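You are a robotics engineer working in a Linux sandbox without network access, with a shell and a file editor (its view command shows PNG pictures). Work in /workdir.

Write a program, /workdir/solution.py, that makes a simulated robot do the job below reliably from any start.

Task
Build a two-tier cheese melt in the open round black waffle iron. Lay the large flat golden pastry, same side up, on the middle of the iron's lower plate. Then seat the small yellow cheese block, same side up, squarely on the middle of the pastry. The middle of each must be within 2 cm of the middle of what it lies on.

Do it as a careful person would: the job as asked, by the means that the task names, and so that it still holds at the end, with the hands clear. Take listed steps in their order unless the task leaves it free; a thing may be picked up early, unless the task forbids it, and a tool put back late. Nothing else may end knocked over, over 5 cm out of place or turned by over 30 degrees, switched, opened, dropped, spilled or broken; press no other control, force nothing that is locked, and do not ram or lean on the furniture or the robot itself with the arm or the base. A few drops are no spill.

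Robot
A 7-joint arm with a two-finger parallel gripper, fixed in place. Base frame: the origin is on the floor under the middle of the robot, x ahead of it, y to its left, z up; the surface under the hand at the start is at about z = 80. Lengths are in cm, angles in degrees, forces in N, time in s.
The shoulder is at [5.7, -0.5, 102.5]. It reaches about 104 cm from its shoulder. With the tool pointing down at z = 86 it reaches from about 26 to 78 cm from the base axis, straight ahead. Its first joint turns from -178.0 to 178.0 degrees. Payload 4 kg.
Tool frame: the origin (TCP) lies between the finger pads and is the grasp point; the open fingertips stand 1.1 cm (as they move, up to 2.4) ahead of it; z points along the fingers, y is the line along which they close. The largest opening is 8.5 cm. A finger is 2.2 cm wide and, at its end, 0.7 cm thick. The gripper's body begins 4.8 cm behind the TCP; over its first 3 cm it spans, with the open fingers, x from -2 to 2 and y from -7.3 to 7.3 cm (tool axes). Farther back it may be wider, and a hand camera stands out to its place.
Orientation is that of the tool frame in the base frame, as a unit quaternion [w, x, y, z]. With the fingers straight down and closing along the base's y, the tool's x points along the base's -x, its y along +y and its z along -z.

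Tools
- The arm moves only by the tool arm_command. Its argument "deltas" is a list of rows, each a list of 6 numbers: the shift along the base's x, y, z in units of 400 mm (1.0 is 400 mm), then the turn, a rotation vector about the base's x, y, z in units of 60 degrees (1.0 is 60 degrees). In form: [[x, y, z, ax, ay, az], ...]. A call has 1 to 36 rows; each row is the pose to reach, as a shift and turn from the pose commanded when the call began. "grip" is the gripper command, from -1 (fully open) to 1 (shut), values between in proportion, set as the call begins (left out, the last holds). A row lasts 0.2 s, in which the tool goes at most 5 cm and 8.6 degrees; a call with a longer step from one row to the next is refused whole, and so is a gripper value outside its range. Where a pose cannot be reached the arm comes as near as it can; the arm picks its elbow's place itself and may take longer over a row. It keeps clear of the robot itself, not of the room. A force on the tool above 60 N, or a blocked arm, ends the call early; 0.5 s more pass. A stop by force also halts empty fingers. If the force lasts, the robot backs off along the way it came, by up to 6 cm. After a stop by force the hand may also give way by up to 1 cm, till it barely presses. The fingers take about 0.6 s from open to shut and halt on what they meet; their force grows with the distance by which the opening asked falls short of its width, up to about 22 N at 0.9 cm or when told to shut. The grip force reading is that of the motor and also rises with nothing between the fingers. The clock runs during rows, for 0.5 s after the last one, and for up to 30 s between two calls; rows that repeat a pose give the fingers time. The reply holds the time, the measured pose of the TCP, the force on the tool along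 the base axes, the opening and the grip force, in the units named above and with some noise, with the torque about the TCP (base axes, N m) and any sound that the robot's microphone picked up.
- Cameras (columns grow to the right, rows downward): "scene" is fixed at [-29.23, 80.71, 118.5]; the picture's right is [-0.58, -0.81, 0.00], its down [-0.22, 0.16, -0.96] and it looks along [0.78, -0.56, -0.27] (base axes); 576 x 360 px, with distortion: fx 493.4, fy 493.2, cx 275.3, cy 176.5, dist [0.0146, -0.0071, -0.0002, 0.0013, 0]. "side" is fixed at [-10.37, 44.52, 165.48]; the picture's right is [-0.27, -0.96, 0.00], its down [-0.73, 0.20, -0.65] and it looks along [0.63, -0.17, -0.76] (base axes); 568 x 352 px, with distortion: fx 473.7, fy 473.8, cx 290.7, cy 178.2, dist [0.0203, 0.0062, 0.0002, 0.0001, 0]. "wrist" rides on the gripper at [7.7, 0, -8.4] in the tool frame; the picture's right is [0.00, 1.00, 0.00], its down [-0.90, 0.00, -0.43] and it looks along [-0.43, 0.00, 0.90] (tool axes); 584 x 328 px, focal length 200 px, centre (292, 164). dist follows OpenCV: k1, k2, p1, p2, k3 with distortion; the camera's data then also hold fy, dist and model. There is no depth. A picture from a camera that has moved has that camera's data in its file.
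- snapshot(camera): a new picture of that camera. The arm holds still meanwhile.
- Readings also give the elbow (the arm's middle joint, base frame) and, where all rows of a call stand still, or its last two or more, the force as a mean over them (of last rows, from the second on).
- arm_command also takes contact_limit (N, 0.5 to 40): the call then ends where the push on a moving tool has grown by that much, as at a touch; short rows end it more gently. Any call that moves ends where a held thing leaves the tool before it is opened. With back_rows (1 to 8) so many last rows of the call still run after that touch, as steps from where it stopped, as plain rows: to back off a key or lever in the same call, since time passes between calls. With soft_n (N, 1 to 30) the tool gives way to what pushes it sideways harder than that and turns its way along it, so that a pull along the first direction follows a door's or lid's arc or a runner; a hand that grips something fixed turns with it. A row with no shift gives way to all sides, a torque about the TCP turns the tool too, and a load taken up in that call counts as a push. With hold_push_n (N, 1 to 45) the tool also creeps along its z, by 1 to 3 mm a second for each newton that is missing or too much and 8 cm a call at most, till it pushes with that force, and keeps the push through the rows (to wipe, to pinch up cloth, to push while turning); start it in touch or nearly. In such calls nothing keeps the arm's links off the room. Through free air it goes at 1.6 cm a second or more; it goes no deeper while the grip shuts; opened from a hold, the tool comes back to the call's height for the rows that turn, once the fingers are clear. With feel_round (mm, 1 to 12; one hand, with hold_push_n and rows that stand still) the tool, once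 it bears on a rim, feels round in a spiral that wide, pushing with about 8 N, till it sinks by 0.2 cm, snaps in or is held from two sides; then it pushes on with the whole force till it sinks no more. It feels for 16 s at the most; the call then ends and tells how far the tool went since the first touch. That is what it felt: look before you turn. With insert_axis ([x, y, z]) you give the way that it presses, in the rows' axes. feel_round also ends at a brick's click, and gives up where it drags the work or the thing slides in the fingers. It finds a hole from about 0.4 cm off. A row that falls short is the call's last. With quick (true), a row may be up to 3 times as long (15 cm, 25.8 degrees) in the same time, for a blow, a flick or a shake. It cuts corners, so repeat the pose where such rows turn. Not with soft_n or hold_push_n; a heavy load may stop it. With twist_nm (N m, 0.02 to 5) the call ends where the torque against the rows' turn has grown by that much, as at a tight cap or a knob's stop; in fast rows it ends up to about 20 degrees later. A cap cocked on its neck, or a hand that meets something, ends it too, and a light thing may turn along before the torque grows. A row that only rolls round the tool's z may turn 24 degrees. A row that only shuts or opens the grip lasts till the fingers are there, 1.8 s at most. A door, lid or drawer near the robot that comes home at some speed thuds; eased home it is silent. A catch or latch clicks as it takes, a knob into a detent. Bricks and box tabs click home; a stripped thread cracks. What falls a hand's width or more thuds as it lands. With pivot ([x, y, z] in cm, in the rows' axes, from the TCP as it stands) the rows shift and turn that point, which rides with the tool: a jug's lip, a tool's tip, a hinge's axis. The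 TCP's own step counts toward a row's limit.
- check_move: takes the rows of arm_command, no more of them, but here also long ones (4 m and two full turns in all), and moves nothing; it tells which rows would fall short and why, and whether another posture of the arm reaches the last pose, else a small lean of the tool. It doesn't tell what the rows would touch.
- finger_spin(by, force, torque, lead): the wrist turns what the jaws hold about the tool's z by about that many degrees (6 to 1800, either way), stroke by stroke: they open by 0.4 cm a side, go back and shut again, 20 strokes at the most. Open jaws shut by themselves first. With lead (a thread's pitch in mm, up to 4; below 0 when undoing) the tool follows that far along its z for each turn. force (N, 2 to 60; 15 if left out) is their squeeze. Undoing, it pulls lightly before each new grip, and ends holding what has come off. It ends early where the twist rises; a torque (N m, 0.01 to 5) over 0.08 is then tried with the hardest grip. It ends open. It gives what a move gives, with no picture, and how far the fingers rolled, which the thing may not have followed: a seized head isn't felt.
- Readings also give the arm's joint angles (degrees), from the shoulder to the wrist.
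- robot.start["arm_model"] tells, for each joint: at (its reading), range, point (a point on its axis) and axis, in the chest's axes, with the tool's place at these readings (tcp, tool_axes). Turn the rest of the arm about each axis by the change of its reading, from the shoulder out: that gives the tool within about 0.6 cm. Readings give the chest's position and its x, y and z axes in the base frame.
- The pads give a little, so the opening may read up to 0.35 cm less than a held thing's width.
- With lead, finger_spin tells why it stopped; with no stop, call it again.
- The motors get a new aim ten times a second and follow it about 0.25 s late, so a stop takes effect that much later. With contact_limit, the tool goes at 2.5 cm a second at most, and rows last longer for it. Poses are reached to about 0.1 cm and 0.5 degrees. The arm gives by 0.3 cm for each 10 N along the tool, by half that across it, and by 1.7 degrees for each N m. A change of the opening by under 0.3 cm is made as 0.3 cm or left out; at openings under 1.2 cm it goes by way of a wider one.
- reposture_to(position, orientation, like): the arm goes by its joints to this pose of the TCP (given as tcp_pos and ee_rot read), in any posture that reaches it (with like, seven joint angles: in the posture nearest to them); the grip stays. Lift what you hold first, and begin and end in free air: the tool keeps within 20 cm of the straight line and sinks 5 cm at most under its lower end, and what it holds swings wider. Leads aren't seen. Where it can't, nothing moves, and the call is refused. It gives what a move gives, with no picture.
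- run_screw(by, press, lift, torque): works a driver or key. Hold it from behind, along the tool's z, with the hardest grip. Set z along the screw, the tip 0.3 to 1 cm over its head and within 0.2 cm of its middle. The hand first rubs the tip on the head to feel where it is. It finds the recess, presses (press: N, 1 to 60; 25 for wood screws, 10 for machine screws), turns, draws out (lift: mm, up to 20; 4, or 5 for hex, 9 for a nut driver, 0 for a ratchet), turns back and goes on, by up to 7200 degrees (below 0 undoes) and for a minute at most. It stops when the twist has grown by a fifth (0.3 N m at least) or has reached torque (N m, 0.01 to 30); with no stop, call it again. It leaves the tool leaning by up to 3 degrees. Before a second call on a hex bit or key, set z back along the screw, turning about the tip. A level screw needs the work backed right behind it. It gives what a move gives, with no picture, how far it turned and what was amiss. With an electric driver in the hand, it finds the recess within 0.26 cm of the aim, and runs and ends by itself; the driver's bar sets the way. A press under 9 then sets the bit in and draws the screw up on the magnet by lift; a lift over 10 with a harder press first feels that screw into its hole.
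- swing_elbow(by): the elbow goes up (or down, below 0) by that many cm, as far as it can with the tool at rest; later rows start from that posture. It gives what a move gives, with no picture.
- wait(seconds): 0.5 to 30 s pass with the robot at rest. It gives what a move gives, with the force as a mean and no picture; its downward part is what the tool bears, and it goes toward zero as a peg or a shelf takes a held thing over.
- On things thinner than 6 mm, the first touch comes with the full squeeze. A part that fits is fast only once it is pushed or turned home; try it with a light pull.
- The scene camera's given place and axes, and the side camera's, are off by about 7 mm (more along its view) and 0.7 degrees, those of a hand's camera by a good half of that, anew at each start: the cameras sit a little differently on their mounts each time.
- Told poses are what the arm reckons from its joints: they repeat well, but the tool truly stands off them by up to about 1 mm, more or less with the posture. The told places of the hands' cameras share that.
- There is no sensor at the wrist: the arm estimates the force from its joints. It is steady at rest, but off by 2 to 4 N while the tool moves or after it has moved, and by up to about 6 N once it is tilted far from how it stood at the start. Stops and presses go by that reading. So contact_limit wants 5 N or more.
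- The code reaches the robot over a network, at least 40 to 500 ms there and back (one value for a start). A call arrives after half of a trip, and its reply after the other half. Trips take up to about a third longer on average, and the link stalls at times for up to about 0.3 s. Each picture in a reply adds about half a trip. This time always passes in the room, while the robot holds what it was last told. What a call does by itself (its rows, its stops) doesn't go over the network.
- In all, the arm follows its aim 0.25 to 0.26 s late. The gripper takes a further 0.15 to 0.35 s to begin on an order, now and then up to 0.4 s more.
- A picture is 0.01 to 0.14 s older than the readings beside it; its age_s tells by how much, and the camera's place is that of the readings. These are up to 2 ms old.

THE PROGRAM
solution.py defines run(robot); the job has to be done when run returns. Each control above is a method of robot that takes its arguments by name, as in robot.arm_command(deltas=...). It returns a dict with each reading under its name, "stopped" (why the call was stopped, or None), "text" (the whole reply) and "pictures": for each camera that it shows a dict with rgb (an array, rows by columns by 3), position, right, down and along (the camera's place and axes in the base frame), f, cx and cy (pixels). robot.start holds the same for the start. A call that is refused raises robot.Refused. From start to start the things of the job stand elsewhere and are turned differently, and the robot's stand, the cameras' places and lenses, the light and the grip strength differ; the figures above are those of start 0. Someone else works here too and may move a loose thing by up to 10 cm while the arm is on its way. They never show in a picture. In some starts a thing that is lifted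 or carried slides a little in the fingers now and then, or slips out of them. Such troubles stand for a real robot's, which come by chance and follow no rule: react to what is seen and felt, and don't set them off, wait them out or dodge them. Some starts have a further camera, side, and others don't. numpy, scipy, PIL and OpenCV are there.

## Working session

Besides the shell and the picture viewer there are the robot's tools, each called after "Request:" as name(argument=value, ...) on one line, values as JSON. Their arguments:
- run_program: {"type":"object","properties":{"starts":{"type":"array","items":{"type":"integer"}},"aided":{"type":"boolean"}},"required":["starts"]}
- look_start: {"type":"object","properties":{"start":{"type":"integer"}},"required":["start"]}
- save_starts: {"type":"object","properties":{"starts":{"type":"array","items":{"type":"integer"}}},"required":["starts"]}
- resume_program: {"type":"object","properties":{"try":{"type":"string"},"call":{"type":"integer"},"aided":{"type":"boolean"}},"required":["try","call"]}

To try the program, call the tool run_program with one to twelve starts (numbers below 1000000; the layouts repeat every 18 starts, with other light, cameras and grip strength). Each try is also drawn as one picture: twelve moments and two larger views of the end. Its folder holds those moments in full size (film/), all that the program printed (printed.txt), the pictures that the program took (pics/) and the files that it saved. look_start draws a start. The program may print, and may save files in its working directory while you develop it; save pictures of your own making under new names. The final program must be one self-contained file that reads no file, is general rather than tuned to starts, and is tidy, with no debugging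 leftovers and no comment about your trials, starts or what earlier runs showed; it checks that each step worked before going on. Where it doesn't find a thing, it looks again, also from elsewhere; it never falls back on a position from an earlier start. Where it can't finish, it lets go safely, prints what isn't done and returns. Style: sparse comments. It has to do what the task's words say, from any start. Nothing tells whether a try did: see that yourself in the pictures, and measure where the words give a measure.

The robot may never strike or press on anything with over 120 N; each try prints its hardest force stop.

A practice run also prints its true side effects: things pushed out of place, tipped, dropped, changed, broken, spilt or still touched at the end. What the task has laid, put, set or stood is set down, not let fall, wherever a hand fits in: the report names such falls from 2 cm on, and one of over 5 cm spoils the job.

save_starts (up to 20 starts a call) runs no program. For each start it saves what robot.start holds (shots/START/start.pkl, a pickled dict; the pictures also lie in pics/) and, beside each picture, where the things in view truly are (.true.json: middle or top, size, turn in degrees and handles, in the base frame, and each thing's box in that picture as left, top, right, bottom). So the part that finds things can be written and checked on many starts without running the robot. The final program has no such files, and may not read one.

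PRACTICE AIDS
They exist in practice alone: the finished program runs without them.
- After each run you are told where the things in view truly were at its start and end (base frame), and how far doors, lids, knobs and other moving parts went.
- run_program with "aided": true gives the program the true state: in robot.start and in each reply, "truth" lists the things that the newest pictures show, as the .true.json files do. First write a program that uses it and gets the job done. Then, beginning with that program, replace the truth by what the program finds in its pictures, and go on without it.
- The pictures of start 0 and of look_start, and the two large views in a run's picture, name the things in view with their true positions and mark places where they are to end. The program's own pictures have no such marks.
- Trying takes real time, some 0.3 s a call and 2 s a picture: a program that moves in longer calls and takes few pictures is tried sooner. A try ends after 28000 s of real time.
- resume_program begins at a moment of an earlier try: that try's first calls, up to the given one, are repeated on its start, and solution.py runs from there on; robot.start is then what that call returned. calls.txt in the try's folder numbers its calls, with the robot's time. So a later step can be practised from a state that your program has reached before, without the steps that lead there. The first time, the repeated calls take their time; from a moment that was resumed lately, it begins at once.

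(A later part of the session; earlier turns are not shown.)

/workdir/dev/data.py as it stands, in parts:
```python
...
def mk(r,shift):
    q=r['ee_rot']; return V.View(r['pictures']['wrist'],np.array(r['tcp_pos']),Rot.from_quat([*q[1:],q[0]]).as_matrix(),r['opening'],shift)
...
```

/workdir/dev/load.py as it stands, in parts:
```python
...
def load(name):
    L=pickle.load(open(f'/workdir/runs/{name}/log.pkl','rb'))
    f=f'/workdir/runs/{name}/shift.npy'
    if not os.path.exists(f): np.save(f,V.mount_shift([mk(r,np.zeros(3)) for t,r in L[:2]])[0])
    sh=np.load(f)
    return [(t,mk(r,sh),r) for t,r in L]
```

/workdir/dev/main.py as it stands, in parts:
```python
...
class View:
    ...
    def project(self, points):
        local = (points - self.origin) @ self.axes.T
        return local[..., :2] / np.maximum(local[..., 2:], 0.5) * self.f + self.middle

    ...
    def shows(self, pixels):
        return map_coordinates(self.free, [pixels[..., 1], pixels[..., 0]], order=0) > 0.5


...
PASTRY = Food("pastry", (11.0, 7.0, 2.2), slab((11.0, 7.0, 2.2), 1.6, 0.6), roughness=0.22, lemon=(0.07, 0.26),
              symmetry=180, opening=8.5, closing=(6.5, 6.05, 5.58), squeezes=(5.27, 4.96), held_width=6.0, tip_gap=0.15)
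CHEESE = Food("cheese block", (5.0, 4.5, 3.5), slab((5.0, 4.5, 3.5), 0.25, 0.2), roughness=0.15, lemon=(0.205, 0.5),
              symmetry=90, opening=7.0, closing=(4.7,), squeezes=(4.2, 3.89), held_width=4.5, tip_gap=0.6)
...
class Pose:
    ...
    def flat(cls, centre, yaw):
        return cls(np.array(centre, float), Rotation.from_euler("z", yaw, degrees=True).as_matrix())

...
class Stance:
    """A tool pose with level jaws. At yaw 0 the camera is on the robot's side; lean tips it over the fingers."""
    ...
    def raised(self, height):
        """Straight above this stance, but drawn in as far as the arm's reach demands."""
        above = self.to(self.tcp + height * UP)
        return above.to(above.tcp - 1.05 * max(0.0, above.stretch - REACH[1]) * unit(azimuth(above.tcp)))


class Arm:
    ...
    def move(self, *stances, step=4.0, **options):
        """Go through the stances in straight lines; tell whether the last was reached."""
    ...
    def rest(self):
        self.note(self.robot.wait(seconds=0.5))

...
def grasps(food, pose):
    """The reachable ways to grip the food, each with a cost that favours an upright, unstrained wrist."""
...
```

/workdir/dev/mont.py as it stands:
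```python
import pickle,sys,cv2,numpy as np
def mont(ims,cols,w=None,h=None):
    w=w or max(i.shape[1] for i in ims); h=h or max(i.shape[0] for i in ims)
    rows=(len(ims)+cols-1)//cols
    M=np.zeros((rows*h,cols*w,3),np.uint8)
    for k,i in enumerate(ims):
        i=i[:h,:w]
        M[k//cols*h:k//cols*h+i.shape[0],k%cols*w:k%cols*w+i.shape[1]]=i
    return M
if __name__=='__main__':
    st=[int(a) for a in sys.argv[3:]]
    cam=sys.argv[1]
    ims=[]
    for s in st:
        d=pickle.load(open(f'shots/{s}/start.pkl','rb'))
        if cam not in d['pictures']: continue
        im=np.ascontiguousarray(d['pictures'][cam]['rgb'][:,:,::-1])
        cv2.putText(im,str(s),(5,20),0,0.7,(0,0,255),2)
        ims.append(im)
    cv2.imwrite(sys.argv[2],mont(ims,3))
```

```bash
cd /workdir; sed -n 375,652p dev/main.py
```

```text
def spot_food(view, food, supports, guess=None):
    """Fits of the food to the picture, best first; supports lists (height, covers(point)) from the top down."""
    guesses = [] if guess is None else [guess]
    for pixels in yellow_patches(view):
        for level, covers in supports:
            z = level + food.size[2] / 2
            middle, (a, b), angle = cv2.minAreaRect(view.ground(pixels, z)[:, :2].astype(np.float32))
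            centre = np.array([*middle, z])
            if covers(centre):
                is_new = all(np.linalg.norm(centre - g.centre) > 0.7 for g in guesses)
                if is_new and 0.45 < a * b / (food.size[0] * food.size[1]) < 4:
                    guesses.append(Pose.flat(centre, angle if a > b else angle + 90))
                break
    turns = (0, 90, 45, 135) if food.symmetry == 90 else (0, 30, -30)
    starts = [Pose.flat(g.centre, g.yaw + turn) for g in guesses for turn in turns]
    poses = [fit_food(view, food, start) for start in starts]
    if max((p.fit for p in poses), default=0) < GOOD_FIT:
        for start in starts:
            pose = fit_food(view, food, start, ASKEW)
            rise = pose.centre[2] - start.centre[2]
            if 0.3 < rise < 4.5 and pose.fit > GOOD_FIT:
                pose.fit -= 0.08
                poses.append(pose)
    steep = [p for p in poses if apart(p.centre, view.origin) < 1.45 * (view.origin[2] - p.centre[2])]
    return sorted((p for p in steep if p.fit > FAIR_FIT), key=lambda p: -p.fit)


# ---------------------------------------------------------------- arm

SHOULDER, WRIST_LENGTH, REACH = np.array([6.0, 0.0, 102.5]), 31.0, (30.0, 72.7)
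MAX_OPENING, PAD_HALF_WIDTH = 8.5, 1.1


def azimuth(point):
    return np.degrees(np.arctan2(point[1] - SHOULDER[1], point[0] - SHOULDER[0]))


@dataclass
class Stance:
    """A tool pose with level jaws. At yaw 0 the camera is on the robot's side; lean tips it over the fingers."""
    tcp: np.ndarray
    yaw: float
    lean: float = 0.0

    @property
    def tool(self):
        return Rotation.from_euler("yz", [180 + self.lean, self.yaw], degrees=True).as_matrix()

    def back(self, distance):
        return self.to(self.tcp - distance * self.tool[:, 2])

    def to(self, tcp):
        return Stance(np.array(tcp, float), self.yaw, self.lean)

    def at_height(self, z):
        return self.to([*self.tcp[:2], z])

    def is_like(self, other):
        return apart(self.tcp, other.tcp) < 2.5 and abs(self.yaw - other.yaw) < 20 and self.lean == other.lean

    @property
    def stretch(self):
        return np.linalg.norm(self.back(WRIST_LENGTH).tcp - SHOULDER)

    def raised(self, height):
        """Straight above this stance, but drawn in as far as the arm's reach demands."""
        above = self.to(self.tcp + height * UP)
        return above.to(above.tcp - 1.05 * max(0.0, above.stretch - REACH[1]) * unit(azimuth(above.tcp)))


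class Arm:
    def __init__(self, robot):
        self.robot = robot
        self.yaw = 0.0
        self.shift = np.zeros(3)
        self.note(robot.start)

    def note(self, reply):
        self.reply = reply
        self.tcp = np.array(reply["tcp_pos"], float)
        self.tool = Rotation.from_quat(np.roll(reply["ee_rot"], -1)).as_matrix()
        self.yaw += wrap(np.degrees(np.arctan2(-self.tool[0, 1], self.tool[1, 1])) - self.yaw)
        self.opening, self.grip_force = reply["opening"], reply["grasp_force"]

    @property
    def stance(self):
        along = self.tool[:, 2]
        return Stance(self.tcp, self.yaw, np.degrees(np.arctan2(-along @ unit(self.yaw), -along[2])))

    def move(self, *stances, step=4.0, **options):
        """Go through the stances in straight lines; tell whether the last was reached."""
        path = [self.stance]
        for goal in stances:
            start = path[-1]
            angles = np.array([goal.yaw - start.yaw, goal.lean - start.lean])
            count = int(max(np.linalg.norm(goal.tcp - start.tcp) / step, np.linalg.norm(angles) / 7)) + 1
            path += [Stance(start.tcp + k * (goal.tcp - start.tcp), start.yaw + k * angles[0], start.lean + k * angles[1])
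                     for k in np.arange(1, count + 1) / count]
        for first in range(1, len(path), 24):
            part = path[first:first + 24]
            rows = [[*(s.tcp - self.tcp) / 40, *Rotation.from_matrix(s.tool @ self.tool.T).as_rotvec(degrees=True) / 60]
                    for s in part]
            self.note(self.robot.arm_command(deltas=np.array(rows).tolist(), **options))
            error = Rotation.from_matrix(part[-1].tool @ self.tool.T).magnitude()
            if self.reply["stopped"] or np.linalg.norm(part[-1].tcp - self.tcp) > 0.6 or np.degrees(error) > 3:
                return False
        return True

    def grip(self, opening):
        self.note(self.robot.arm_command(deltas=[[0.0] * 6] * 3, grip=1 - 2 * opening / MAX_OPENING))

    def rest(self):
        self.note(self.robot.wait(seconds=0.5))

    def view_of(self, reply):
        return View(reply["pictures"]["wrist"], self.tcp, self.tool, self.opening, self.shift)

    def look(self):
        return self.view_of(self.robot.snapshot(camera="wrist"))


# ---------------------------------------------------------------- choosing a grasp

HAND_BULK = np.vstack([grid((6.0, 9.7), (-2.0, 2.0), (-7.0, -10.5)),
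                       grid((-4.5, 0.0, 4.5), (-3.0, 3.0), (-11.0, -16.0, -21.0, -26.0))])


def grasp_stance(food, pose, yaw, lean):
    """Puts the lowest point of the pads beside the food's middle, so that it stays balanced if it slides."""
    stance = Stance(pose.centre - (food.size[2] / 2 - food.tip_gap) * UP, yaw, lean)
    lowest = np.array([-PAD_HALF_WIDTH if lean else 0.0, 0.0, tip_length(food.held_width)])
    return stance.to(stance.tcp - stance.tool @ lowest)


def clutter(view, food, pose, grasp):
    """Share of sharp edges, other than the food's own, where the fingers come down."""
    sides = food.opening / 2 + np.arange(-0.3, 2.3, 0.2)
    zone = grid(np.arange(-1.6, 1.7, 0.4), np.r_[-sides, sides], (0.0,))
    pixels = view.project(grasp.tcp + zone @ grasp.tool.T)
    own = outline(view, food, pose)[1].astype(np.float32)
    other = np.array([cv2.pointPolygonTest(own, tuple(p), True) < -4 for p in pixels]) & view.shows(pixels)
    slope = np.hypot(*np.gradient(cv2.GaussianBlur(view.grey, (0, 0), 0.8)))
    return (other & (view.read(slope, pixels) > 0.06)).mean()


def crowding(food, stance, iron, pail):
    """A cost for coming near the iron's lid and rim, the pail, or other things beside the iron."""
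    points = stance.tcp + np.vstack([*hand_parts(food.opening), HAND_BULK]) @ stance.tool.T
    ahead, aside, z = iron.ahead(points), np.abs(iron.left(points)), points[:, 2]
    lid_face = LID_BACK - (z - COUNTER_Z - LID_HEIGHT) * np.tan(np.radians(LID_LEAN))
    into_lid = (ahead - lid_face + 1.0)[(aside < LID_RADIUS) & (z < COUNTER_Z + 28)]
    on_rim = (np.abs(apart(points, iron.centre) - 8.7) < 1.0) & (z < RIM_TOP)
    beside = (ahead + 15)[(aside > 9.0) & (aside < 32) & (z < COUNTER_Z + (17 if pail is None else 10))]
    cost = 4 * into_lid.max(initial=0) + 3 * on_rim.any() + 0.3 * beside.max(initial=0)
    if pail is not None:
        wall = np.interp(z, (COUNTER_Z, PAIL_TOP - 4), (PAIL_FOOT, PAIL_RADIUS))
        cost += 4 * (wall + 0.7 - apart(points, pail))[z < PAIL_TOP + 2].max(initial=0)
    return cost


def grasps(food, pose):
    """The reachable ways to grip the food, each with a cost that favours an upright, unstrained wrist."""
    bearing = azimuth(pose.centre)
    for turn in np.arange(0, 360, food.symmetry):
        yaw = bearing - 180 + wrap(pose.yaw + turn - bearing + 180)
        strain = max(0, yaw - bearing + 8, bearing - 270 - yaw)
        for lean in (0, 30, 38, 46, 54):
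            grasp = grasp_stance(food, pose, yaw, lean)
            if all(REACH[0] < s.stretch < REACH[1] for s in (grasp, grasp.to(grasp.tcp + 2.5 * UP))):
                yield lean / 15 + strain / 3 + 0.5 * (turn % 180 != 0), grasp


# ---------------------------------------------------------------- the job

GOOD_FIT, FAIR_FIT = 0.75, 0.6
LANE = -22.0          # the way along the counter, this far in front of the plate's middle
HOVER = 11.0          # over a grasp, for a first look
CARRY_LIFT = 5.3      # clears the loose blocks on the counter
FIRM_GRIP = 4.0       # one more squeeze than this stays below what dents the pastry
PASTRY_TOP = 2.1
TOLERANCE = 1.2
SURVEY_Z = 116.0
SURVEY_POINTS = ((33, 35), (42, 20), (28, 50), (44, 38), (22, 30), (42, -2), (36, -24))


class Unfinished(Exception):
    pass


class Job:
    def __init__(self, robot):
        self.arm = Arm(robot)
        self.view = self.arm.view_of(robot.start)
        self.iron = None
        self.pail = None
        self.poses = {PASTRY: None, CHEESE: None}
        self.placed = {PASTRY: False, CHEESE: False}
        self.held = None       # the food in the fingers
        self.hold = None       # its pose in the tool frame
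        self.taken_at = None
        self.squeezes = []

    # Looking

    def look(self):
        self.view = self.arm.look()
        return self.view

    def calibrate(self):
        views = [self.view]
        if self.arm.opening < MAX_OPENING - 0.15:
            self.arm.grip(MAX_OPENING)
            views = []
        for _ in self.survey(calibrating=True):
            views.append(self.view)
            shift, score = mount_shift(views)
            if score > 0.6:
                self.arm.shift = shift
                self.view.origin = self.view.origin + self.view.tool @ shift
                return
        raise Unfinished("the hand camera does not show the fingers")

    def survey(self, calibrating=False):
        """The newest view, then views from high over one part of the counter after another."""
        if not calibrating:
            yield self.view
        for x, y in SURVEY_POINTS:
            point = np.array([x, y, SURVEY_Z])
            goal = Stance(point, min(0, azimuth(point) - 15))
            if self.iron is None:
                self.arm.move(self.arm.stance.at_height(max(self.arm.tcp[2], SURVEY_Z - 3)), goal)
            else:
                self.travel(goal)
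            yield self.look()

    def find_iron(self):
        for view in self.survey():
            rough = spot_iron(view)
            if rough is None:
                continue
            over = Stance(rough.at(-11, 0, SURVEY_Z - 9), rough.heading)
            if self.iron is None:
                self.arm.move(over.to(rough.at(-16, 0, SURVEY_Z - 3)), over)
            else:
                self.iron = rough
                self.travel(over)
            exact = refine_iron(self.look(), spot_iron(self.view) or rough)
            if exact is not None:
                self.iron = exact
                self.note_pail()
                return
        raise Unfinished("the waffle iron was not found")

    def note_pail(self):
        pail = spot_pail(self.view, self.iron)
        if pail is not None:
            self.pail = pail

    def supports(self, food):
        levels = [(PLATE_Z, lambda p: self.iron is not None and apart(p, self.iron.centre) < 7.0),
                  (COUNTER_Z, lambda p: apart(p, SHOULDER) < 100 and p[0] > 12)]
        pastry = self.poses[PASTRY]
        if food is CHEESE and pastry is not None:
            top = pastry.centre[2] - PASTRY.size[2] / 2 + PASTRY_TOP
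            levels.insert(0, (top, lambda p: (np.abs(pastry.local(p)[:2]) < np.array(PASTRY.size[:2]) / 2).all()))
        return levels

    def spot(self, food, shunned=()):
        """The food's pose in the newest view, or None."""
        for pose in spot_food(self.view, food, self.supports(food), self.poses[food]):
            if all(apart(pose.centre, place) > 3 for place in shunned):
                self.poses[food] = pose
                return pose
        return None

    def find(self, food, shunned):
        for _ in self.survey():
            if self.spot(food, shunned):
```

```bash
cd /workdir; cat dev/wrap.py; echo ------; cat dev/lg.sh; echo ------; cat dev/showlog.py; echo -----; cat dev/load.py; echo -----; cat dev/data.py; echo ----; cat dev/ev_food.py
```

```text
# ---- development wrapper
import pickle as _pk, traceback as _tb
_run = run
def _log(*a): print(*a, file=open('log.txt', 'a'))
class _Spy:
    def __init__(s, r): s._r = r; s.start = r.start; s.Refused = r.Refused; s.L = [('start', r.start)]; s.last = r.start
    def __getattr__(s, n):
        def f(**k):
            r = getattr(s._r, n)(**k)
            who = [x.name for x in _tb.extract_stack()[:-1] if x.name not in ('look', 'move', 'f')][-1]
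            if n == 'snapshot': s.L.append((who, {**s.last, **r})); _log('  pic', len(s.L) - 1, who)
            else:
                s.last = {a: b for a, b in r.items() if a != 'pictures'}
                _log(who, r['time'], r['tcp_pos'], 'F', r['contact_force'], 'o', r['opening'], r['grasp_force'], 'j7', r['joint angles'][6], (r['stopped'] or '')[:60], 'REACH' if 'out of reach' in r['text'] else '')
            return r
        return f
def _trace(o, name, fmt):
    g = o[name] if isinstance(o, dict) else getattr(o, name)
    def h(*a, **k):
        r = g(*a, **k); _log('   ', name, fmt(r, a)); return r
    o.__setitem__(name, h) if isinstance(o, dict) else setattr(o, name, h)
_p = lambda p: p and f'{p.centre.round(2)} yaw {p.yaw:.1f} tilt {np.degrees(np.arccos(min(1, p.turn[2, 2]))):.0f} fit {p.fit:.2f}'
_trace(Job, 'spot', lambda r, a: f'{a[1].name} {_p(r)}')
_trace(Job, 'held_pose', lambda r, a: _p(r))
_trace(Job, 'target', lambda r, a: r)
_trace(globals(), 'refine_iron', lambda r, a: r)
_trace(Job, 'choose_grasp', lambda r, a: r)
_trace(globals(), 'spot_pail', lambda r, a: r)
_trace(globals(), 'mount_shift', lambda r, a: r)
def run(robot):
    np.set_printoptions(precision=2, suppress=True)
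    s = _Spy(robot)
    try: _run(s)
    finally: _pk.dump(s.L, open('log.pkl', 'wb'))
------
#!/bin/bash
cut -c1-175 /workdir/runs/$1/log.txt | sed -E 's/np.float(64|32)//g; s/stopped in row ([0-9]+): the held thing left.*/LEFT\1/; s/stopped in row ([0-9]+): the force on.*/TOUCH\1/; s/Stance\(tcp=array//; s/([0-9]\.[0-9]{2})[0-9]+/\1/g' | sed -n "${2:-1},${3:-400}p"
------
import pickle,sys,cv2,numpy as np
sys.path.insert(0,'/workdir/dev')
from mont import mont
L=pickle.load(open(sys.argv[1]+'/log.pkl','rb'))
sel=sys.argv[3:]
ims=[]
for k,(tag,r) in enumerate(L):
    if sel and tag not in sel and str(k) not in sel: continue
    for c,p in r['pictures'].items():
        if c!='wrist': continue
        im=np.ascontiguousarray(p['rgb'][:,:,::-1]); cv2.putText(im,f'{k} {tag}',(5,20),0,0.6,(0,0,255),2); ims.append(im)
cv2.imwrite(sys.argv[2],mont(ims,3))
-----
import os; os.environ['MOD']='main'
from data import *
import re
def load(name):
    L=pickle.load(open(f'/workdir/runs/{name}/log.pkl','rb'))
    f=f'/workdir/runs/{name}/shift.npy'
    if not os.path.exists(f): np.save(f,V.mount_shift([mk(r,np.zeros(3)) for t,r in L[:2]])[0])
    sh=np.load(f)
    return [(t,mk(r,sh),r) for t,r in L]
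-----
import pickle,glob,sys,numpy as np,os,importlib
from scipy.spatial.transform import Rotation as Rot
sys.path[:0]=['/workdir/dev','/workdir']
V=importlib.import_module(os.environ.get('MOD','vis'))
def mk(r,shift):
    q=r['ee_rot']; return V.View(r['pictures']['wrist'],np.array(r['tcp_pos']),Rot.from_quat([*q[1:],q[0]]).as_matrix(),r['opening'],shift)
def runs(pats=('runs/005*','runs/008*')):
    for d in sorted(sum((glob.glob('/workdir/'+p) for p in pats),[])):
        L=pickle.load(open(d+'/log.pkl','rb'))
        f=d+'/shift.npy'
        if not os.path.exists(f): np.save(f,V.mount_shift([mk(r,np.zeros(3)) for t,r in L[:3]])[0])
        sh=np.load(f); T={}; out=[]
        for t,r in L:
            T={**T,**{a['name']:a for a in r.get('truth') or []}}
            out.append((t,mk(r,sh),T,r))
        yield d.split('/')[-1],sh,out
----
from data import *
import time,collections
N={'cheese pastry':V.PASTRY,'yellow cheese block':V.CHEESE}
R=collections.defaultdict(list); FP=[]
for name,sh,L in runs():
    for t,v,T,r in L:
        P=np.array(T['waffle iron plate']['top'])
        for n,f in N.items():
            k=f.name[0]; tr=T[n]; c=np.array(tr['centre']); t0=time.time()
            if t in(k+'in',): hold=V.Pose((c-v.tcp)@v.tool,v.tool.T@V.Pose.flat(c,tr['yaw']).turn); globals()['hold'+k]=hold
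            if t in(k+'front',k+'over'):
                h=globals()['hold'+k]; g=V.Pose(v.tcp+v.tool@h.centre+[.4,0,.3],v.tool@h.turn)
                p=V.fit_food(v,V.replace(f,shape=f.shape*(1,f.held_width/f.size[1],1)),g,V.IN_HAND,(1,.6,.3),least=.35)
                if c[2]>84: R[k,t].append([*(p.centre-c),np.degrees(np.arccos(min(1,p.turn[2,2])))-tr['tilt'],p.fit,0])
                if t=='cover':
                    v.hide(p.place(f.shape)); tp=T['cheese pastry']; q=V.fit_food(v,V.PASTRY,V.Pose.flat(np.array(tp['centre'])+[.5,.5,0],tp['yaw']+3),least=.25)
                    R['p','under'].append([*(q.centre-tp['centre']),V.wrap(q.yaw-tp['yaw'],180),q.fit,0])
                continue
            if t not in('survey','iron',k+'look',k+'near',k+'in','pplaced','cplaced'): continue
            pc=np.array(T['cheese pastry']['centre'])
            sup=[(84.1,lambda q:V.apart(q,P)<7),(80,lambda q:V.apart(q,V.SHOULDER)<100 and q[0]>12)]
            if k=='c': sup.insert(0,(pc[2]+1,lambda q:V.apart(q,pc)<3.5))
            ps=V.spot_food(v,f,sup)
            FP+=[(round(q.fit,2),name,t,k,q.centre.round(1)) for q in ps if V.apart(q.centre,c)>2][:1]
            if not ps:
                if t!='iron' and (t,k)!=('pplaced','c'): print(name,t,k,'NONE')
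                continue
            p=ps[0]; e=v.tool.T@(p.centre-c); dy=(p.yaw-tr['yaw']+90)%180-90
            if np.linalg.norm(e)>.7 or 7<abs(dy)<83: print(name,t,k,e.round(1),round(dy),round(p.fit,2))
            if np.linalg.norm(e)<1: R[k,t].append([*e,(dy+45)%90-45,p.fit,abs(dy)>45])
np.set_printoptions(suppress=True,precision=2,linewidth=200)
for k,a in R.items():
    a=np.array(a); print(k,len(a),'mean',a.mean(0),'sd',a.std(0)[:4],'minfit',a.min(0)[4].round(2))
print(sorted(FP,key=lambda a:-a[0])[:8])
```

```bash
cd /workdir; cat dev/ev_held.py; echo ------; cat dev/ev_heldc.py; echo ------; cat dev/ev_starts.py; echo -----; cat dev/exp_slip.py; ls runs
```

```text
import os; os.environ['MOD']='main'
from data import *
from dataclasses import replace
from scipy.spatial.transform import Rotation
import time
UP=V.UP
sh=np.load('/workdir/runs/012_start45/shift.npy') if os.path.exists('/workdir/runs/012_start45/shift.npy') else np.array([0.3,-0.22,-0.38])
def est(view,food,nominal,width,slack,K):
    shape=replace(food,shape=food.shape*(SX,width/K,1))
    pivot=view.tcp+view.tool@np.array([-1.1,0,1.85])
    out=[]
    for swing,sink in [(0,0),(0,0.8),(20,0.5),(-20,0.5),(45,1),(-45,1)]:
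        R=Rotation.from_rotvec(swing*view.tool[:,1],degrees=True).as_matrix()
        g=V.Pose(pivot+R@(nominal.centre-sink*UP-pivot),R@nominal.turn)
        out.append(V.fit_food(view,shape,g,slack,(1.0,1.0,0.6,0.3),least=0.35))
    return max(out,key=lambda p:p.fit),out
for SX,K,slack in ((.97,7.0,(.5,.5,.5,5,12,3)),(.95,7.0,(.5,.5,.5,5,12,3)),(.95,7.15,(.5,.5,.5,5,12,3)),(.97,7.0,(.3,.3,.3,3,12,3))):
  E=[]
  for run,off in (('021_start45',0.72),('022_start45',0.0)):
    L=pickle.load(open(f'/workdir/runs/{run}/log.pkl','rb'))
    for k,(tag,r) in enumerate(L):
        if tag!='held' or k%2: continue
        t=[t for t in r['truth'] if 'pastry' in t['name']][0]
        v=mk(r,sh); yaw=np.degrees(np.arctan2(-v.tool[0,1],v.tool[1,1]))
        nom=V.Pose.flat(v.tcp-off*V.unit(yaw)-1.23*UP,yaw)
        p,_=est(v,V.PASTRY,nom,r['opening'],np.array(slack),K)
        pitch=np.degrees(np.arcsin(p.turn[2,0]))
        low=p.place(V.PASTRY.shape)[:,2].min()
        E.append((t['tilt'],pitch,*(p.centre-t['centre']),low-t['foot_top_z'][0],p.fit))
  E=np.array(E); np.set_printoptions(precision=2,suppress=True,linewidth=150)
  print(K,'tilt err',(abs(E[:,1])-E[:,0]).mean(),(abs(E[:,1])-E[:,0]).std(),'mean',E[:,2:].mean(0),'sd',E[:,2:].std(0))
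------
import os; os.environ['MOD']='main'
from data import *
from dataclasses import replace
from scipy.spatial.transform import Rotation
UP=V.UP
sh=np.array([0.3,-0.22,-0.38])
np.set_printoptions(precision=2,suppress=True,linewidth=150)
def est(view,food,nominal,slack,starts):
    out=[]
    for swing,sink in starts:
        R=Rotation.from_rotvec(swing*view.tool[:,1],degrees=True).as_matrix()
        g=V.Pose(nominal.centre-sink*UP,R@nominal.turn)
        out.append(V.fit_food(view,food,g,slack,(1.0,1.0,0.6,0.3),least=0.35))
    return max(out,key=lambda p:p.fit),out
L=pickle.load(open(f'/workdir/runs/023_start45/log.pkl','rb'))
for slack,starts in (((.5,.5,.5,10,10,3),[(0,0),(0,1.2),(20,0.6),(-20,0.6),(45,1.5),(-45,1.5)]),((.3,.3,.5,6,6,3),[(0,0),(0,1.2),(20,0.6),(-20,0.6),(45,1.5),(-45,1.5)]),((.3,.3,.5,6,6,3),[(0,0),(0,1.2),(20,0.6),(-20,0.6)])):
    E=[]
    for k,(tag,r) in enumerate(L):
        if tag!='held': continue
        t=[t for t in r['truth'] if 'yellow' in t['name']][0]
        v=mk(r,sh); yaw=np.degrees(np.arctan2(-v.tool[0,1],v.tool[1,1]))
        nom=V.Pose.flat(v.tcp-0.75*UP,yaw+(90 if r['opening']>4.72 else 0))
        p,_=est(v,V.CHEESE,nom,np.array(slack),starts)
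        pitch=np.degrees(np.arcsin(-(p.turn[:,2]@V.unit(yaw))))
        low=p.place(V.CHEESE.shape)[:,2].min()
        E.append((t['tilt'],pitch,*(p.centre-t['centre']),low-t['foot_top_z'][0],p.fit))
    E=np.array(E)
    print('tilt err',(abs(E[:,1])-E[:,0]).mean(),(abs(E[:,1])-E[:,0]).std(),'mean',E[:,2:].mean(0),'sd',E[:,2:].std(0))
print(E[::2,[0,1,4,5,6]].round(1).tolist())
------
import os; os.environ['MOD']='main'
from data import *
import json,cv2
from mont import mont
np.set_printoptions(precision=2,suppress=True,linewidth=170)
rows=[];ims=[]
for d in sorted(glob.glob('/workdir/shots/*'),key=lambda d:int(d.split('/')[-1])):
    r=pickle.load(open(d+'/start.pkl','rb')); n=int(d.split('/')[-1])
    rgb=r['pictures']['wrist']['rgb']; t=np.log(rgb.astype(float)+35); cast=np.median(t-t[...,1:2],axis=(0,1))
    rows.append((n,*r['tcp_pos'],r['opening'],*r['ee_rot'],cast[0],cast[2],np.median(rgb),(rgb.max(2)>=254).mean()))
    im=cv2.resize(rgb[...,::-1],(292,164)); cv2.putText(im,str(n),(3,15),0,.5,(0,0,255),2); ims.append(im)
R=np.array(rows)
print('min',R.min(0)); print('max',R.max(0))
for l in range(18):
    q=R[R[:,0]%18==l]; print(l,q[:,1:4].min(0),q[:,1:4].max(0))
o=np.argsort(R[:,-1])
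print(R[o[-8:]][:,[0,9,10,11,12]]); print(R[np.argsort(R[:,11])[:5]][:,[0,9,10,11,12]])
w=np.argsort(R[:,9]-R[:,10]); print(R[w[:4]][:,[0,9,10,11,12]],R[w[-6:]][:,[0,9,10,11,12]])
sel=list(o[-12:])+list(np.argsort(R[:,11])[:6])+list(w[:6])+list(w[-6:])
cv2.imwrite('/tmp/a.png',mont([ims[k] for k in sel],6))
-----

import pickle
def run(robot):
    a=Arm(robot); L=[]
    def s(): r=a.reply; return f"{r['grasp_force']:.1f}{'L' if r['stopped'] else ''}"
    def truth(name,tag):
        r=robot.snapshot(camera='wrist'); t=[t for t in r['truth'] if name in t['name']]
        L.append((tag,{**a.reply,**r})); return t[0] if t else None
    g=a.stance
    for asks in PLAN:
        t=truth(NAME,'open')
        if t is None or t['tilt']>5 or abs(t['centre'][2]-Z0)>.3: print('odd',t); break
        yaw=g.yaw+wrap(t['yaw']-g.yaw,90)
        g=grasp_stance(FOOD,Pose.flat(t['centre'],0),yaw,round(g.lean))
        a.move(g.at_height(a.tcp[2])); truth(NAME,'open'); a.move(g,step=1.0)
        out=[]
        for ask in asks: a.grip(ask); out.append(s())
        for _ in range(2): a.rest(); out.append(s())
        out.append("|")
        far=g.to(g.tcp+FAR); last=None
        home=g.to([*HOME,g.tcp[2]])
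        for goal,step in ((g.raised(1.5),0.75),(g.raised(5.3),3),(far,3),(home.raised(5.3),3),(far,3),(home.raised(5.3),3)):
            a.move(goal,step=step); out.append(s())
            if a.grip_force<0.6:
                a.rest()
                if a.grip_force<0.6: break
            t=truth(NAME,'held'); k=(round(t['centre'][2]-a.tcp[2],1),t['tilt'])
            if last is None or abs(k[0]-last[0])>.15 or abs(k[1]-last[1])>2: out.append(f'[{k[0]} t{k[1]}]'); last=k
        print(' '.join(out))
        if a.grip_force>0.6: a.move(a.stance.at_height(g.tcp[2]+2.5));a.move(a.stance.at_height(g.tcp[2]),step=0.3,contact_limit=5)
        a.grip(8.5); a.move(a.stance.at_height(89))
    pickle.dump(L,open('log.pkl','wb'))
003_start0
004_start0
005_start0
005_start10
005_start12
005_start4
006_start10
007_start0
007_start10
007_start22
007_start28
008_start12
008_start13
008_start16
008_start17
008_start2
008_start5
008_start7
008_start9
009_start0
009_start4
010_start10
010_start16
010_start2
010_start22
010_start28
010_start7
011_start28
012_start10
012_start28
012_start37
012_start39
012_start42
012_start45
012_start48
012_start53
013_start28
014_start28
015_start45
016_start45
017_start2
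018_start10
019_start28
020_start37
021_start45
022_start45
023_start45
```

```bash
cd /workdir; sed -n 335,376p dev/main.py; python3 - <<'E'
import json
print(json.dumps(json.load(open('shots/248/pics/000_wrist.true.json')),indent=0)[:2500])
E
ls shots/248/pics
```

```text
        slopes = np.array([misses(v + nudge) - miss for nudge in 1e-3 * np.eye(7)]).T / 1e-3
        step = np.zeros(7)
        for _ in range(6):
            weights = 0.25 / (1 + ((miss + slopes @ step) / (1 + 3 * reach)) ** 2)
            step = -np.linalg.solve(slopes.T * weights @ slopes + np.eye(7), slopes.T * weights @ miss + v)
        v = v + step
    pose = posed(v)
    allowed = 0.8 + food.roughness * view.scale(pose.centre)
    if has_colour(view, food, pose):
        pose.fit = np.exp(-0.5 * (misses(v) / allowed) ** 2).sum() / 72 / max(shown, least)
    return pose


def has_colour(view, food, pose):
    """Whether the food's colour fills the silhouette."""
    pixels = outline(view, food, pose)[1]
    middle = pixels.mean(0)
    core, border = (ring[view.shows(ring)] for ring in (middle + k * (pixels - middle) for k in (0.45, 0.82)))
    if len(border) < 12:
        return False
    yellow, lemon = (np.median(view.read(image, border)) for image in (view.yellow, view.lemon))
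    gaps = view.read(view.yellow, np.vstack([core, border])) < 0.4 * yellow
    return food.lemon[0] < lemon < food.lemon[1] and gaps.mean() < 0.2


def yellow_patches(view):
    """Outlines of the yellow regions, whole and split into their paler and deeper parts."""
    def cleaned(mask):
        return cv2.morphologyEx(mask.astype(np.uint8), cv2.MORPH_OPEN, np.ones((5, 5), np.uint8))

    count, labels = cv2.connectedComponents(cleaned((view.yellow > 0.12) & (view.yellow < 0.7) & (view.free > 0)))
    for label in range(1, count):
        region = labels == label
        pale, deep = np.percentile(view.yellow[region], (35, 92))
        deeper = view.yellow > (pale + deep) / 2
        for mask in (region, region & (view.yellow > 0.6 * deep), region & deeper, region & ~deeper):
            for contour in cv2.findContours(cleaned(mask), cv2.RETR_EXTERNAL, cv2.CHAIN_APPROX_SIMPLE)[0]:
                yield contour[:, 0].astype(float)


def spot_food(view, food, supports, guess=None):
    """Fits of the food to the picture, best first; supports lists (height, covers(point)) from the top down."""
{
"time_s": 0.0,
"things": [
{
"name": "cheese pastry",
"centre": [
39.8,
69.9,
81.1
],
"size": [
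11.0,
7.0,
2.2
],
"yaw": -90.0,
"tilt": 0,
"foot_top_z": [
80.0,
82.2
],
"box": [
487,
118,
567,
158
]
},
{
"name": "waffle iron plate",
"top": [
58.5,
26.5,
84.1
],
"size": [
12.0,
12.0
],
"yaw": -90.0
},
{
"name": "yellow cheese block",
"centre": [
27.9,
35.3,
81.7
],
"size": [
5.0,
4.5,
3.5
],
"yaw": -60.0,
"tilt": 0,
"foot_top_z": [
80.0,
83.5
],
"box": [
317,
36,
363,
85
]
},
{
"name": "white cheese piece",
"centre": [
30.0,
14.0,
81.5
],
"size": [
4.5,
4.0,
3.0
],
"yaw": -90.0,
"tilt": 0,
"foot_top_z": [
80.0,
83.0
],
"box": [
178,
62,
217,
91
]
},
{
"name": "waffle iron",
"centre": [
57.9,
26.5,
83.0
],
"size": [
18.8,
22.3,
6.0
],
"yaw": -90.0,
"tilt": 0,
"foot_top_z": [
80.0,
86.0
],
"box": [
234,
180,
329,
271
]
},
{
"name": "waffle iron lid",
"centre": [
67.9,
26.5,
95.5
],
"handles": [
[
66.3,
26.5,
106.3
]
],
"moves": "turns",
"axis": [
0.0,
1.0,
0.0
],
"pivot": [
68.1,
26.5,
85.6
],
"now": 84.0,
"shut_open": [
0.0,
84.0
],
"box": [
222,
270,
336,
328
]
},
{
"name": "olive tongs arm",
"centre": [
59.7,
48.5,
88.8
],
"moves": "turns",
"axis": [
0.06,
-0.72,
0.69
],
"pivot": [
61.0,
58.8,
99.5
],
"now": -0.0,
"shut_open": [
0.0,
7.0
]
},
{
"name": "olives pail",
"centre": [
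61.0,
46.8,
87.5
],
"size": [
18.8,
17.9,
15.0
],
"yaw": -28.0,
"tilt": 0,
"foot_top_z": [
80.0,
95.0
],
"box": [
336,
196,
465,
326
]
},
{
"name": "olive tongs",
"centre": [
61.6,
50.4,
90.7
],
"size": [
2.2,
2.9,
26.1
],
"yaw": -85.0,
"tilt": 44,
"foot_top_z": [
80.4,
100.9
]
},
{
"name": "party grill",
"centre": [
56.5,
-4.0,
84.6
],
"size": [
40.0,
25.0,
9.2
],
"yaw": -86.0,
"tilt": 0,
"foot_top_z": [
80.0,
89.2
],
"box": [
0,
154,
242,
292
]
},
{
"name": "grill tray",
"centre": [
52.2,
-4.1,
82.2
],
"handles": [
[
42.0,
-5.0,
83.2
]
],
"moves": "slides",
"axis": [
-1.0,
-0.07,
0.0
],
"now": 0.0,
"shut_open": [
0.0,
19.0
],
"box": [
1,
143,
209,
178
]
}
]
}
000_scene.json
000_scene.png
000_scene.true.json
000_side.json
000_side.png
000_side.true.json
000_wrist.json
000_wrist.png
000_wrist.true.json
```

```bash
cd /workdir/dev; cat > /tmp/ov.py <<'E'
import os,sys; os.environ['MOD']='main'; sys.path.insert(0,'/workdir/dev')
from data import *
import cv2,json
from mont import mont
ims=[]
for n in map(int,sys.argv[1:]):
    r=pickle.load(open(f'/workdir/shots/{n}/start.pkl','rb')); v=mk(r,np.zeros(3))
    rgb=r['pictures']['wrist']['rgb']
    ims.append(np.ascontiguousarray(rgb[...,::-1]))
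    ims.append(cv2.cvtColor(np.clip(v.yellow*500+60,0,255).astype(np.uint8),cv2.COLOR_GRAY2BGR))
    ims.append(((rgb>=250)*255).astype(np.uint8)[...,::-1].copy())
    for t in json.load(open(f'/workdir/shots/{n}/pics/000_wrist.true.json'))['things']:
        if 'cheese' in t['name'] and 'box' in t:
            p=v.project(np.array(t['centre'])+[0,0,t['size'][2]/2]).astype(int)
            if 2<p[0]<582 and 2<p[1]<326: print(n,t['name'],np.median(rgb[p[1]-2:p[1]+3,p[0]-2:p[0]+3].reshape(-1,3),0),v.yellow[p[1],p[0]].round(2),v.lemon[p[1],p[0]].round(2))
cv2.imwrite('/tmp/a.png',mont(ims,3))
E
python3 /tmp/ov.py 248 260 214 263
```

```text
248 cheese pastry [255. 255. 237.] -0.07 -0.09
248 yellow cheese block [255. 255. 255.] -0.13 -0.16
248 white cheese piece [255. 255. 255.] -0.13 -0.16
260 cheese pastry [86. 79. 72.] -0.01 -0.02
260 yellow cheese block [255. 255. 159.] 0.28 0.24
260 white cheese piece [170. 167. 162.] -0.09 -0.12
214 cheese pastry [255. 230. 166.] 0.24 0.21
214 yellow cheese block [255. 231. 139.] 0.39 0.37
214 white cheese piece [255. 255. 255.] -0.1 -0.16
263 cheese pastry [255. 252. 190.] 0.2 0.2
263 yellow cheese block [255. 255. 169.] 0.31 0.31
263 white cheese piece [254. 255. 254.] -0.04 -0.04
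```

View /tmp/a.png

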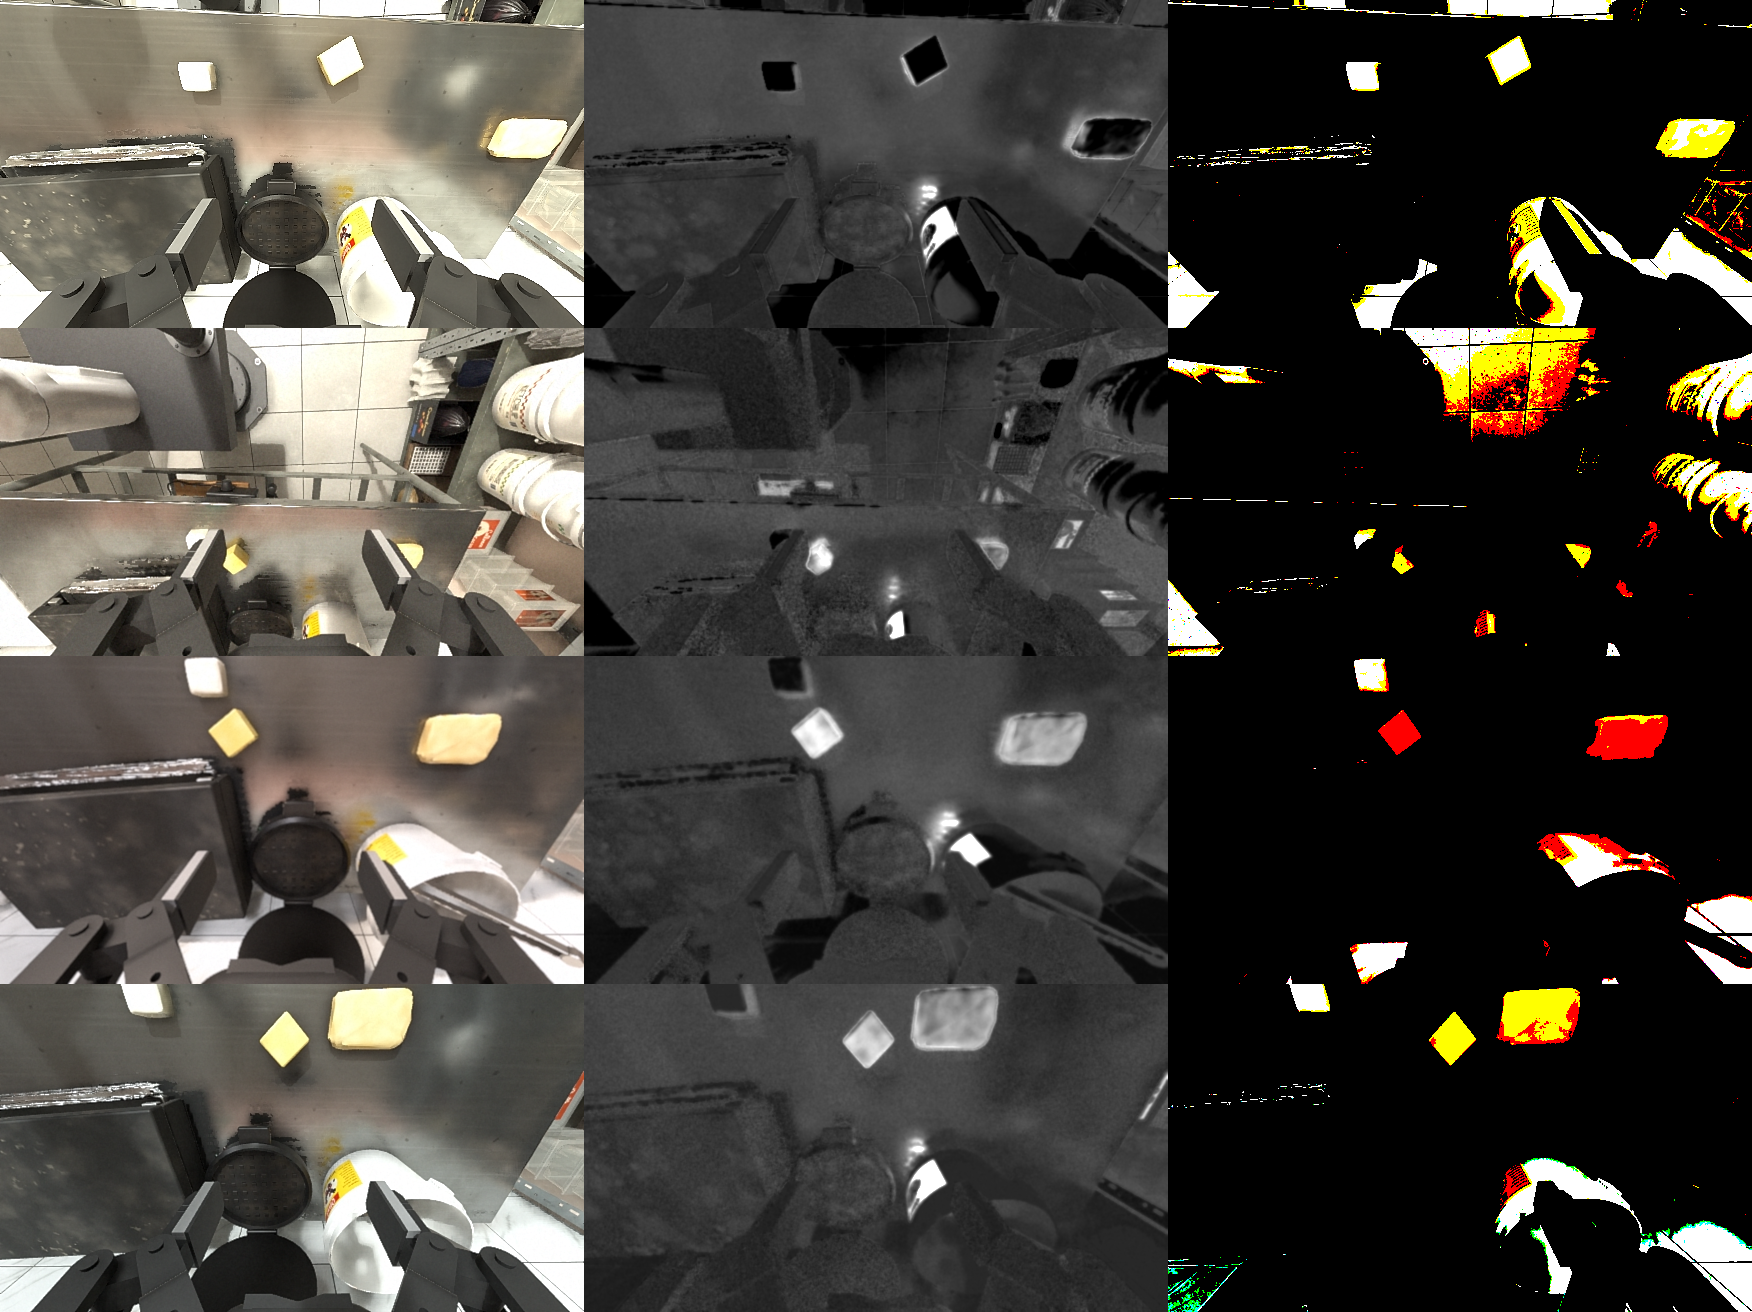

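```bash
cd /workdir/dev; cat exp_look.py; cat > /tmp/ov2.py <<'E'
import os,sys; os.environ['MOD']='main'; sys.path.insert(0,'/workdir/dev')
from data import *
import cv2,json
R=[]
for d in glob.glob('/workdir/shots/*'):
    n=int(d.split('/')[-1]); r=pickle.load(open(d+'/start.pkl','rb')); v=mk(r,np.zeros(3)); rgb=r['pictures']['wrist']['rgb']
    for t in json.load(open(d+'/pics/000_wrist.true.json'))['things']:
        if 'yellow' in t['name'] and 'box' in t:
            q=v.project(np.array(t['centre'])+[0,0,t['size'][2]/2]); p=q.astype(int)
            if 2<p[0]<582 and 2<p[1]<326 and v.shows(q[None])[0]: R.append((n,*np.median(rgb[p[1]-1:p[1]+2,p[0]-1:p[0]+2].reshape(-1,3),0),v.yellow[p[1],p[0]].round(2),np.median(rgb),rgb.mean().round()))
R=np.array(R); np.set_printoptions(suppress=True,linewidth=150); print(len(R)); print(R[np.argsort(-R[:,3])][:22])
E
python3 /tmp/ov2.py
```

```text
def run(robot):
    a=Arm(robot)
    print(robot.start['text'][:400])
    ims=[]
    for k in range(3):
        r=robot.snapshot(camera='wrist'); print(a.tcp,a.grip_force,[t for t in r['truth'] if 'pastry' in t['name']]); ims.append(r['pictures']['wrist']['rgb'])
        a.rest()
    r=robot.snapshot(camera='scene'); ims[2]=cv2.resize(r['pictures']['scene']['rgb'],ims[0].shape[1::-1])
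    cv2.imwrite('m.png',np.hstack(ims)[...,::-1])
104
[[248.         255.         255.         255.          -0.13       123.         135.        ]
 [276.         255.         255.         171.           0.30000001  87.         101.        ]
 [235.         255.         254.         170.           0.31        81.          95.        ]
 [ 22.         243.         241.         169.           0.28        82.          97.        ]
 [263.         254.         255.         168.           0.31        78.          99.        ]
 [269.         255.         255.         168.           0.25999999  97.         114.        ]
 [246.         255.         253.         165.           0.27000001  78.          95.        ]
 [ 31.         255.         250.         165.           0.34        95.         112.        ]
 [243.         252.         243.         164.           0.22        86.          99.        ]
 [279.         255.         255.         161.           0.38       109.         122.        ]
 [260.         255.         255.         160.           0.28       124.         135.        ]
 [227.         255.         255.         157.           0.34       114.         127.        ]
 [251.         255.         252.         157.           0.40000001  86.          98.        ]
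 [211.         255.         241.         155.           0.34        97.         114.        ]
 [256.         246.         237.         152.           0.33000001  94.         109.        ]
 [ 30.         255.         249.         151.           0.41        86.         101.        ]
 [  9.         245.         235.         150.           0.41        87.         102.        ]
 [ 27.         244.         234.         150.           0.38        81.          95.        ]
 [217.         252.         248.         149.           0.37       111.         120.        ]
 [ 14.         252.         238.         147.           0.41       109.         116.        ]
 [266.         249.         234.         147.           0.40000001 100.         110.        ]
 [  4.         254.         248.         146.           0.41        93.         107.        ]]
```

```bash
cd /workdir; cat > dev/exp_bright.py <<'E'

import pickle
def run(robot):
    a=Arm(robot); L=[('start',robot.start)]
    T={t['name']:t for t in robot.start['truth']}
    def snap(tag):
        r=robot.snapshot(camera='wrist'); L.append((tag,{**a.reply,**r})); T.update({t['name']:t for t in r['truth']})
        print(tag,np.median(r['pictures']['wrist']['rgb']))
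    snap('again'); a.rest(); snap('again')
    a.move(Stance(np.array([33,35,116.]),0)); snap('survey')
    for name,food in (('cheese pastry',PASTRY),('yellow cheese block',CHEESE)):
        t=T[name]; p=Pose.flat(t['centre'],t['yaw'])
        g=min(grasps(food,p),key=lambda o:o[0])[1]
        for h in (11,5):
            a.move(g.raised(h)); snap(name[:6]+str(h))
        a.move(g.raised(14))
    pickle.dump(L,open('log.pkl','wb'))
E
cat dev/main.py dev/exp_bright.py > solution.py
```

```text
(no output)
```

Request:
run_program(starts=[248], aided=true)

```text
start 248: the program ran to its end; ended at 16 s after 15 calls; force stops 0; side effects: none; picture: runs/028_start248/film.png
truly, at the start (base frame, cm): cheese pastry middle [39.8, 69.9, 81.1], turned -90.0 degrees; waffle iron plate top [58.5, 26.5, 84.1], turned -90.0 degrees; yellow cheese block middle [27.9, 35.3, 81.7], turned -60.0 degrees; white cheese piece middle [30.0, 14.0, 81.5], turned -90.0 degrees; waffle iron middle [57.9, 26.5, 83.0], turned -90.0 degrees; waffle iron lid middle [67.9, 26.5, 95.5], turned to 84.0 degrees (shut 0.0, open 84.0); olive tongs arm middle [59.7, 48.5, 88.8], turned to -0.0 degrees (shut 0.0, open 7.0); olives pail middle [61.0, 46.8, 87.5], turned -28.0 degrees; olive tongs middle [61.6, 50.4, 90.7], turned -85.0 degrees; party grill middle [56.5, -4.0, 84.6], turned -86.0 degrees; grill tray middle [52.2, -4.1, 82.2], slid to 0.0 (shut 0.0, open 19.0)
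truly, at the end (base frame, cm): cheese pastry middle [39.8, 69.9, 81.1], turned -90.0 degrees; waffle iron plate top [58.5, 26.5, 84.1], turned -90.0 degrees; yellow cheese block middle [27.9, 35.3, 81.7], turned -60.0 degrees; white cheese piece middle [30.0, 14.0, 81.5], turned -90.0 degrees; waffle iron middle [57.9, 26.5, 83.0], turned -90.0 degrees; olive tongs arm middle [59.7, 48.5, 88.8], turned to -0.0 degrees (shut 0.0, open 7.0); olives pail middle [61.0, 46.8, 87.5], turned -28.0 degrees; olive tongs middle [61.6, 50.4, 90.7], turned -85.0 degrees; waffle iron lid middle [67.9, 26.5, 95.5], turned to 84.0 degrees (shut 0.0, open 84.0); grill plug middle [26.6, 14.5, 59.3], turned -116.0 degrees
truly, parts that move: waffle iron lid turns from 0 (shut) to 84 (open) degrees: 84 at the start, 84 to 84 on the way, 84 at the end; olive tongs arm turns from 0 (shut) to 7 (open) degrees: -0 at the start, -0 to -0 on the way, -0 at the end; grill tray slides from 0 (shut) to 190 (open) mm: 0 at the start, 0 to 0 on the way, 0 at the end; pail handle turns from 0 (shut) to 234 (open) degrees: -0 at the start, -0 to -0 on the way, -0 at the end
again 140.0
again 116.0
survey 123.0
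cheese11 145.0
cheese5 151.0
yellow11 127.0
yellow5 121.0
```

```bash
cd /workdir; python3 dev/showlog.py runs/028_start248 /tmp/a.png; ls runs | tail -3
```

```text
022_start45
023_start45
028_start248
```

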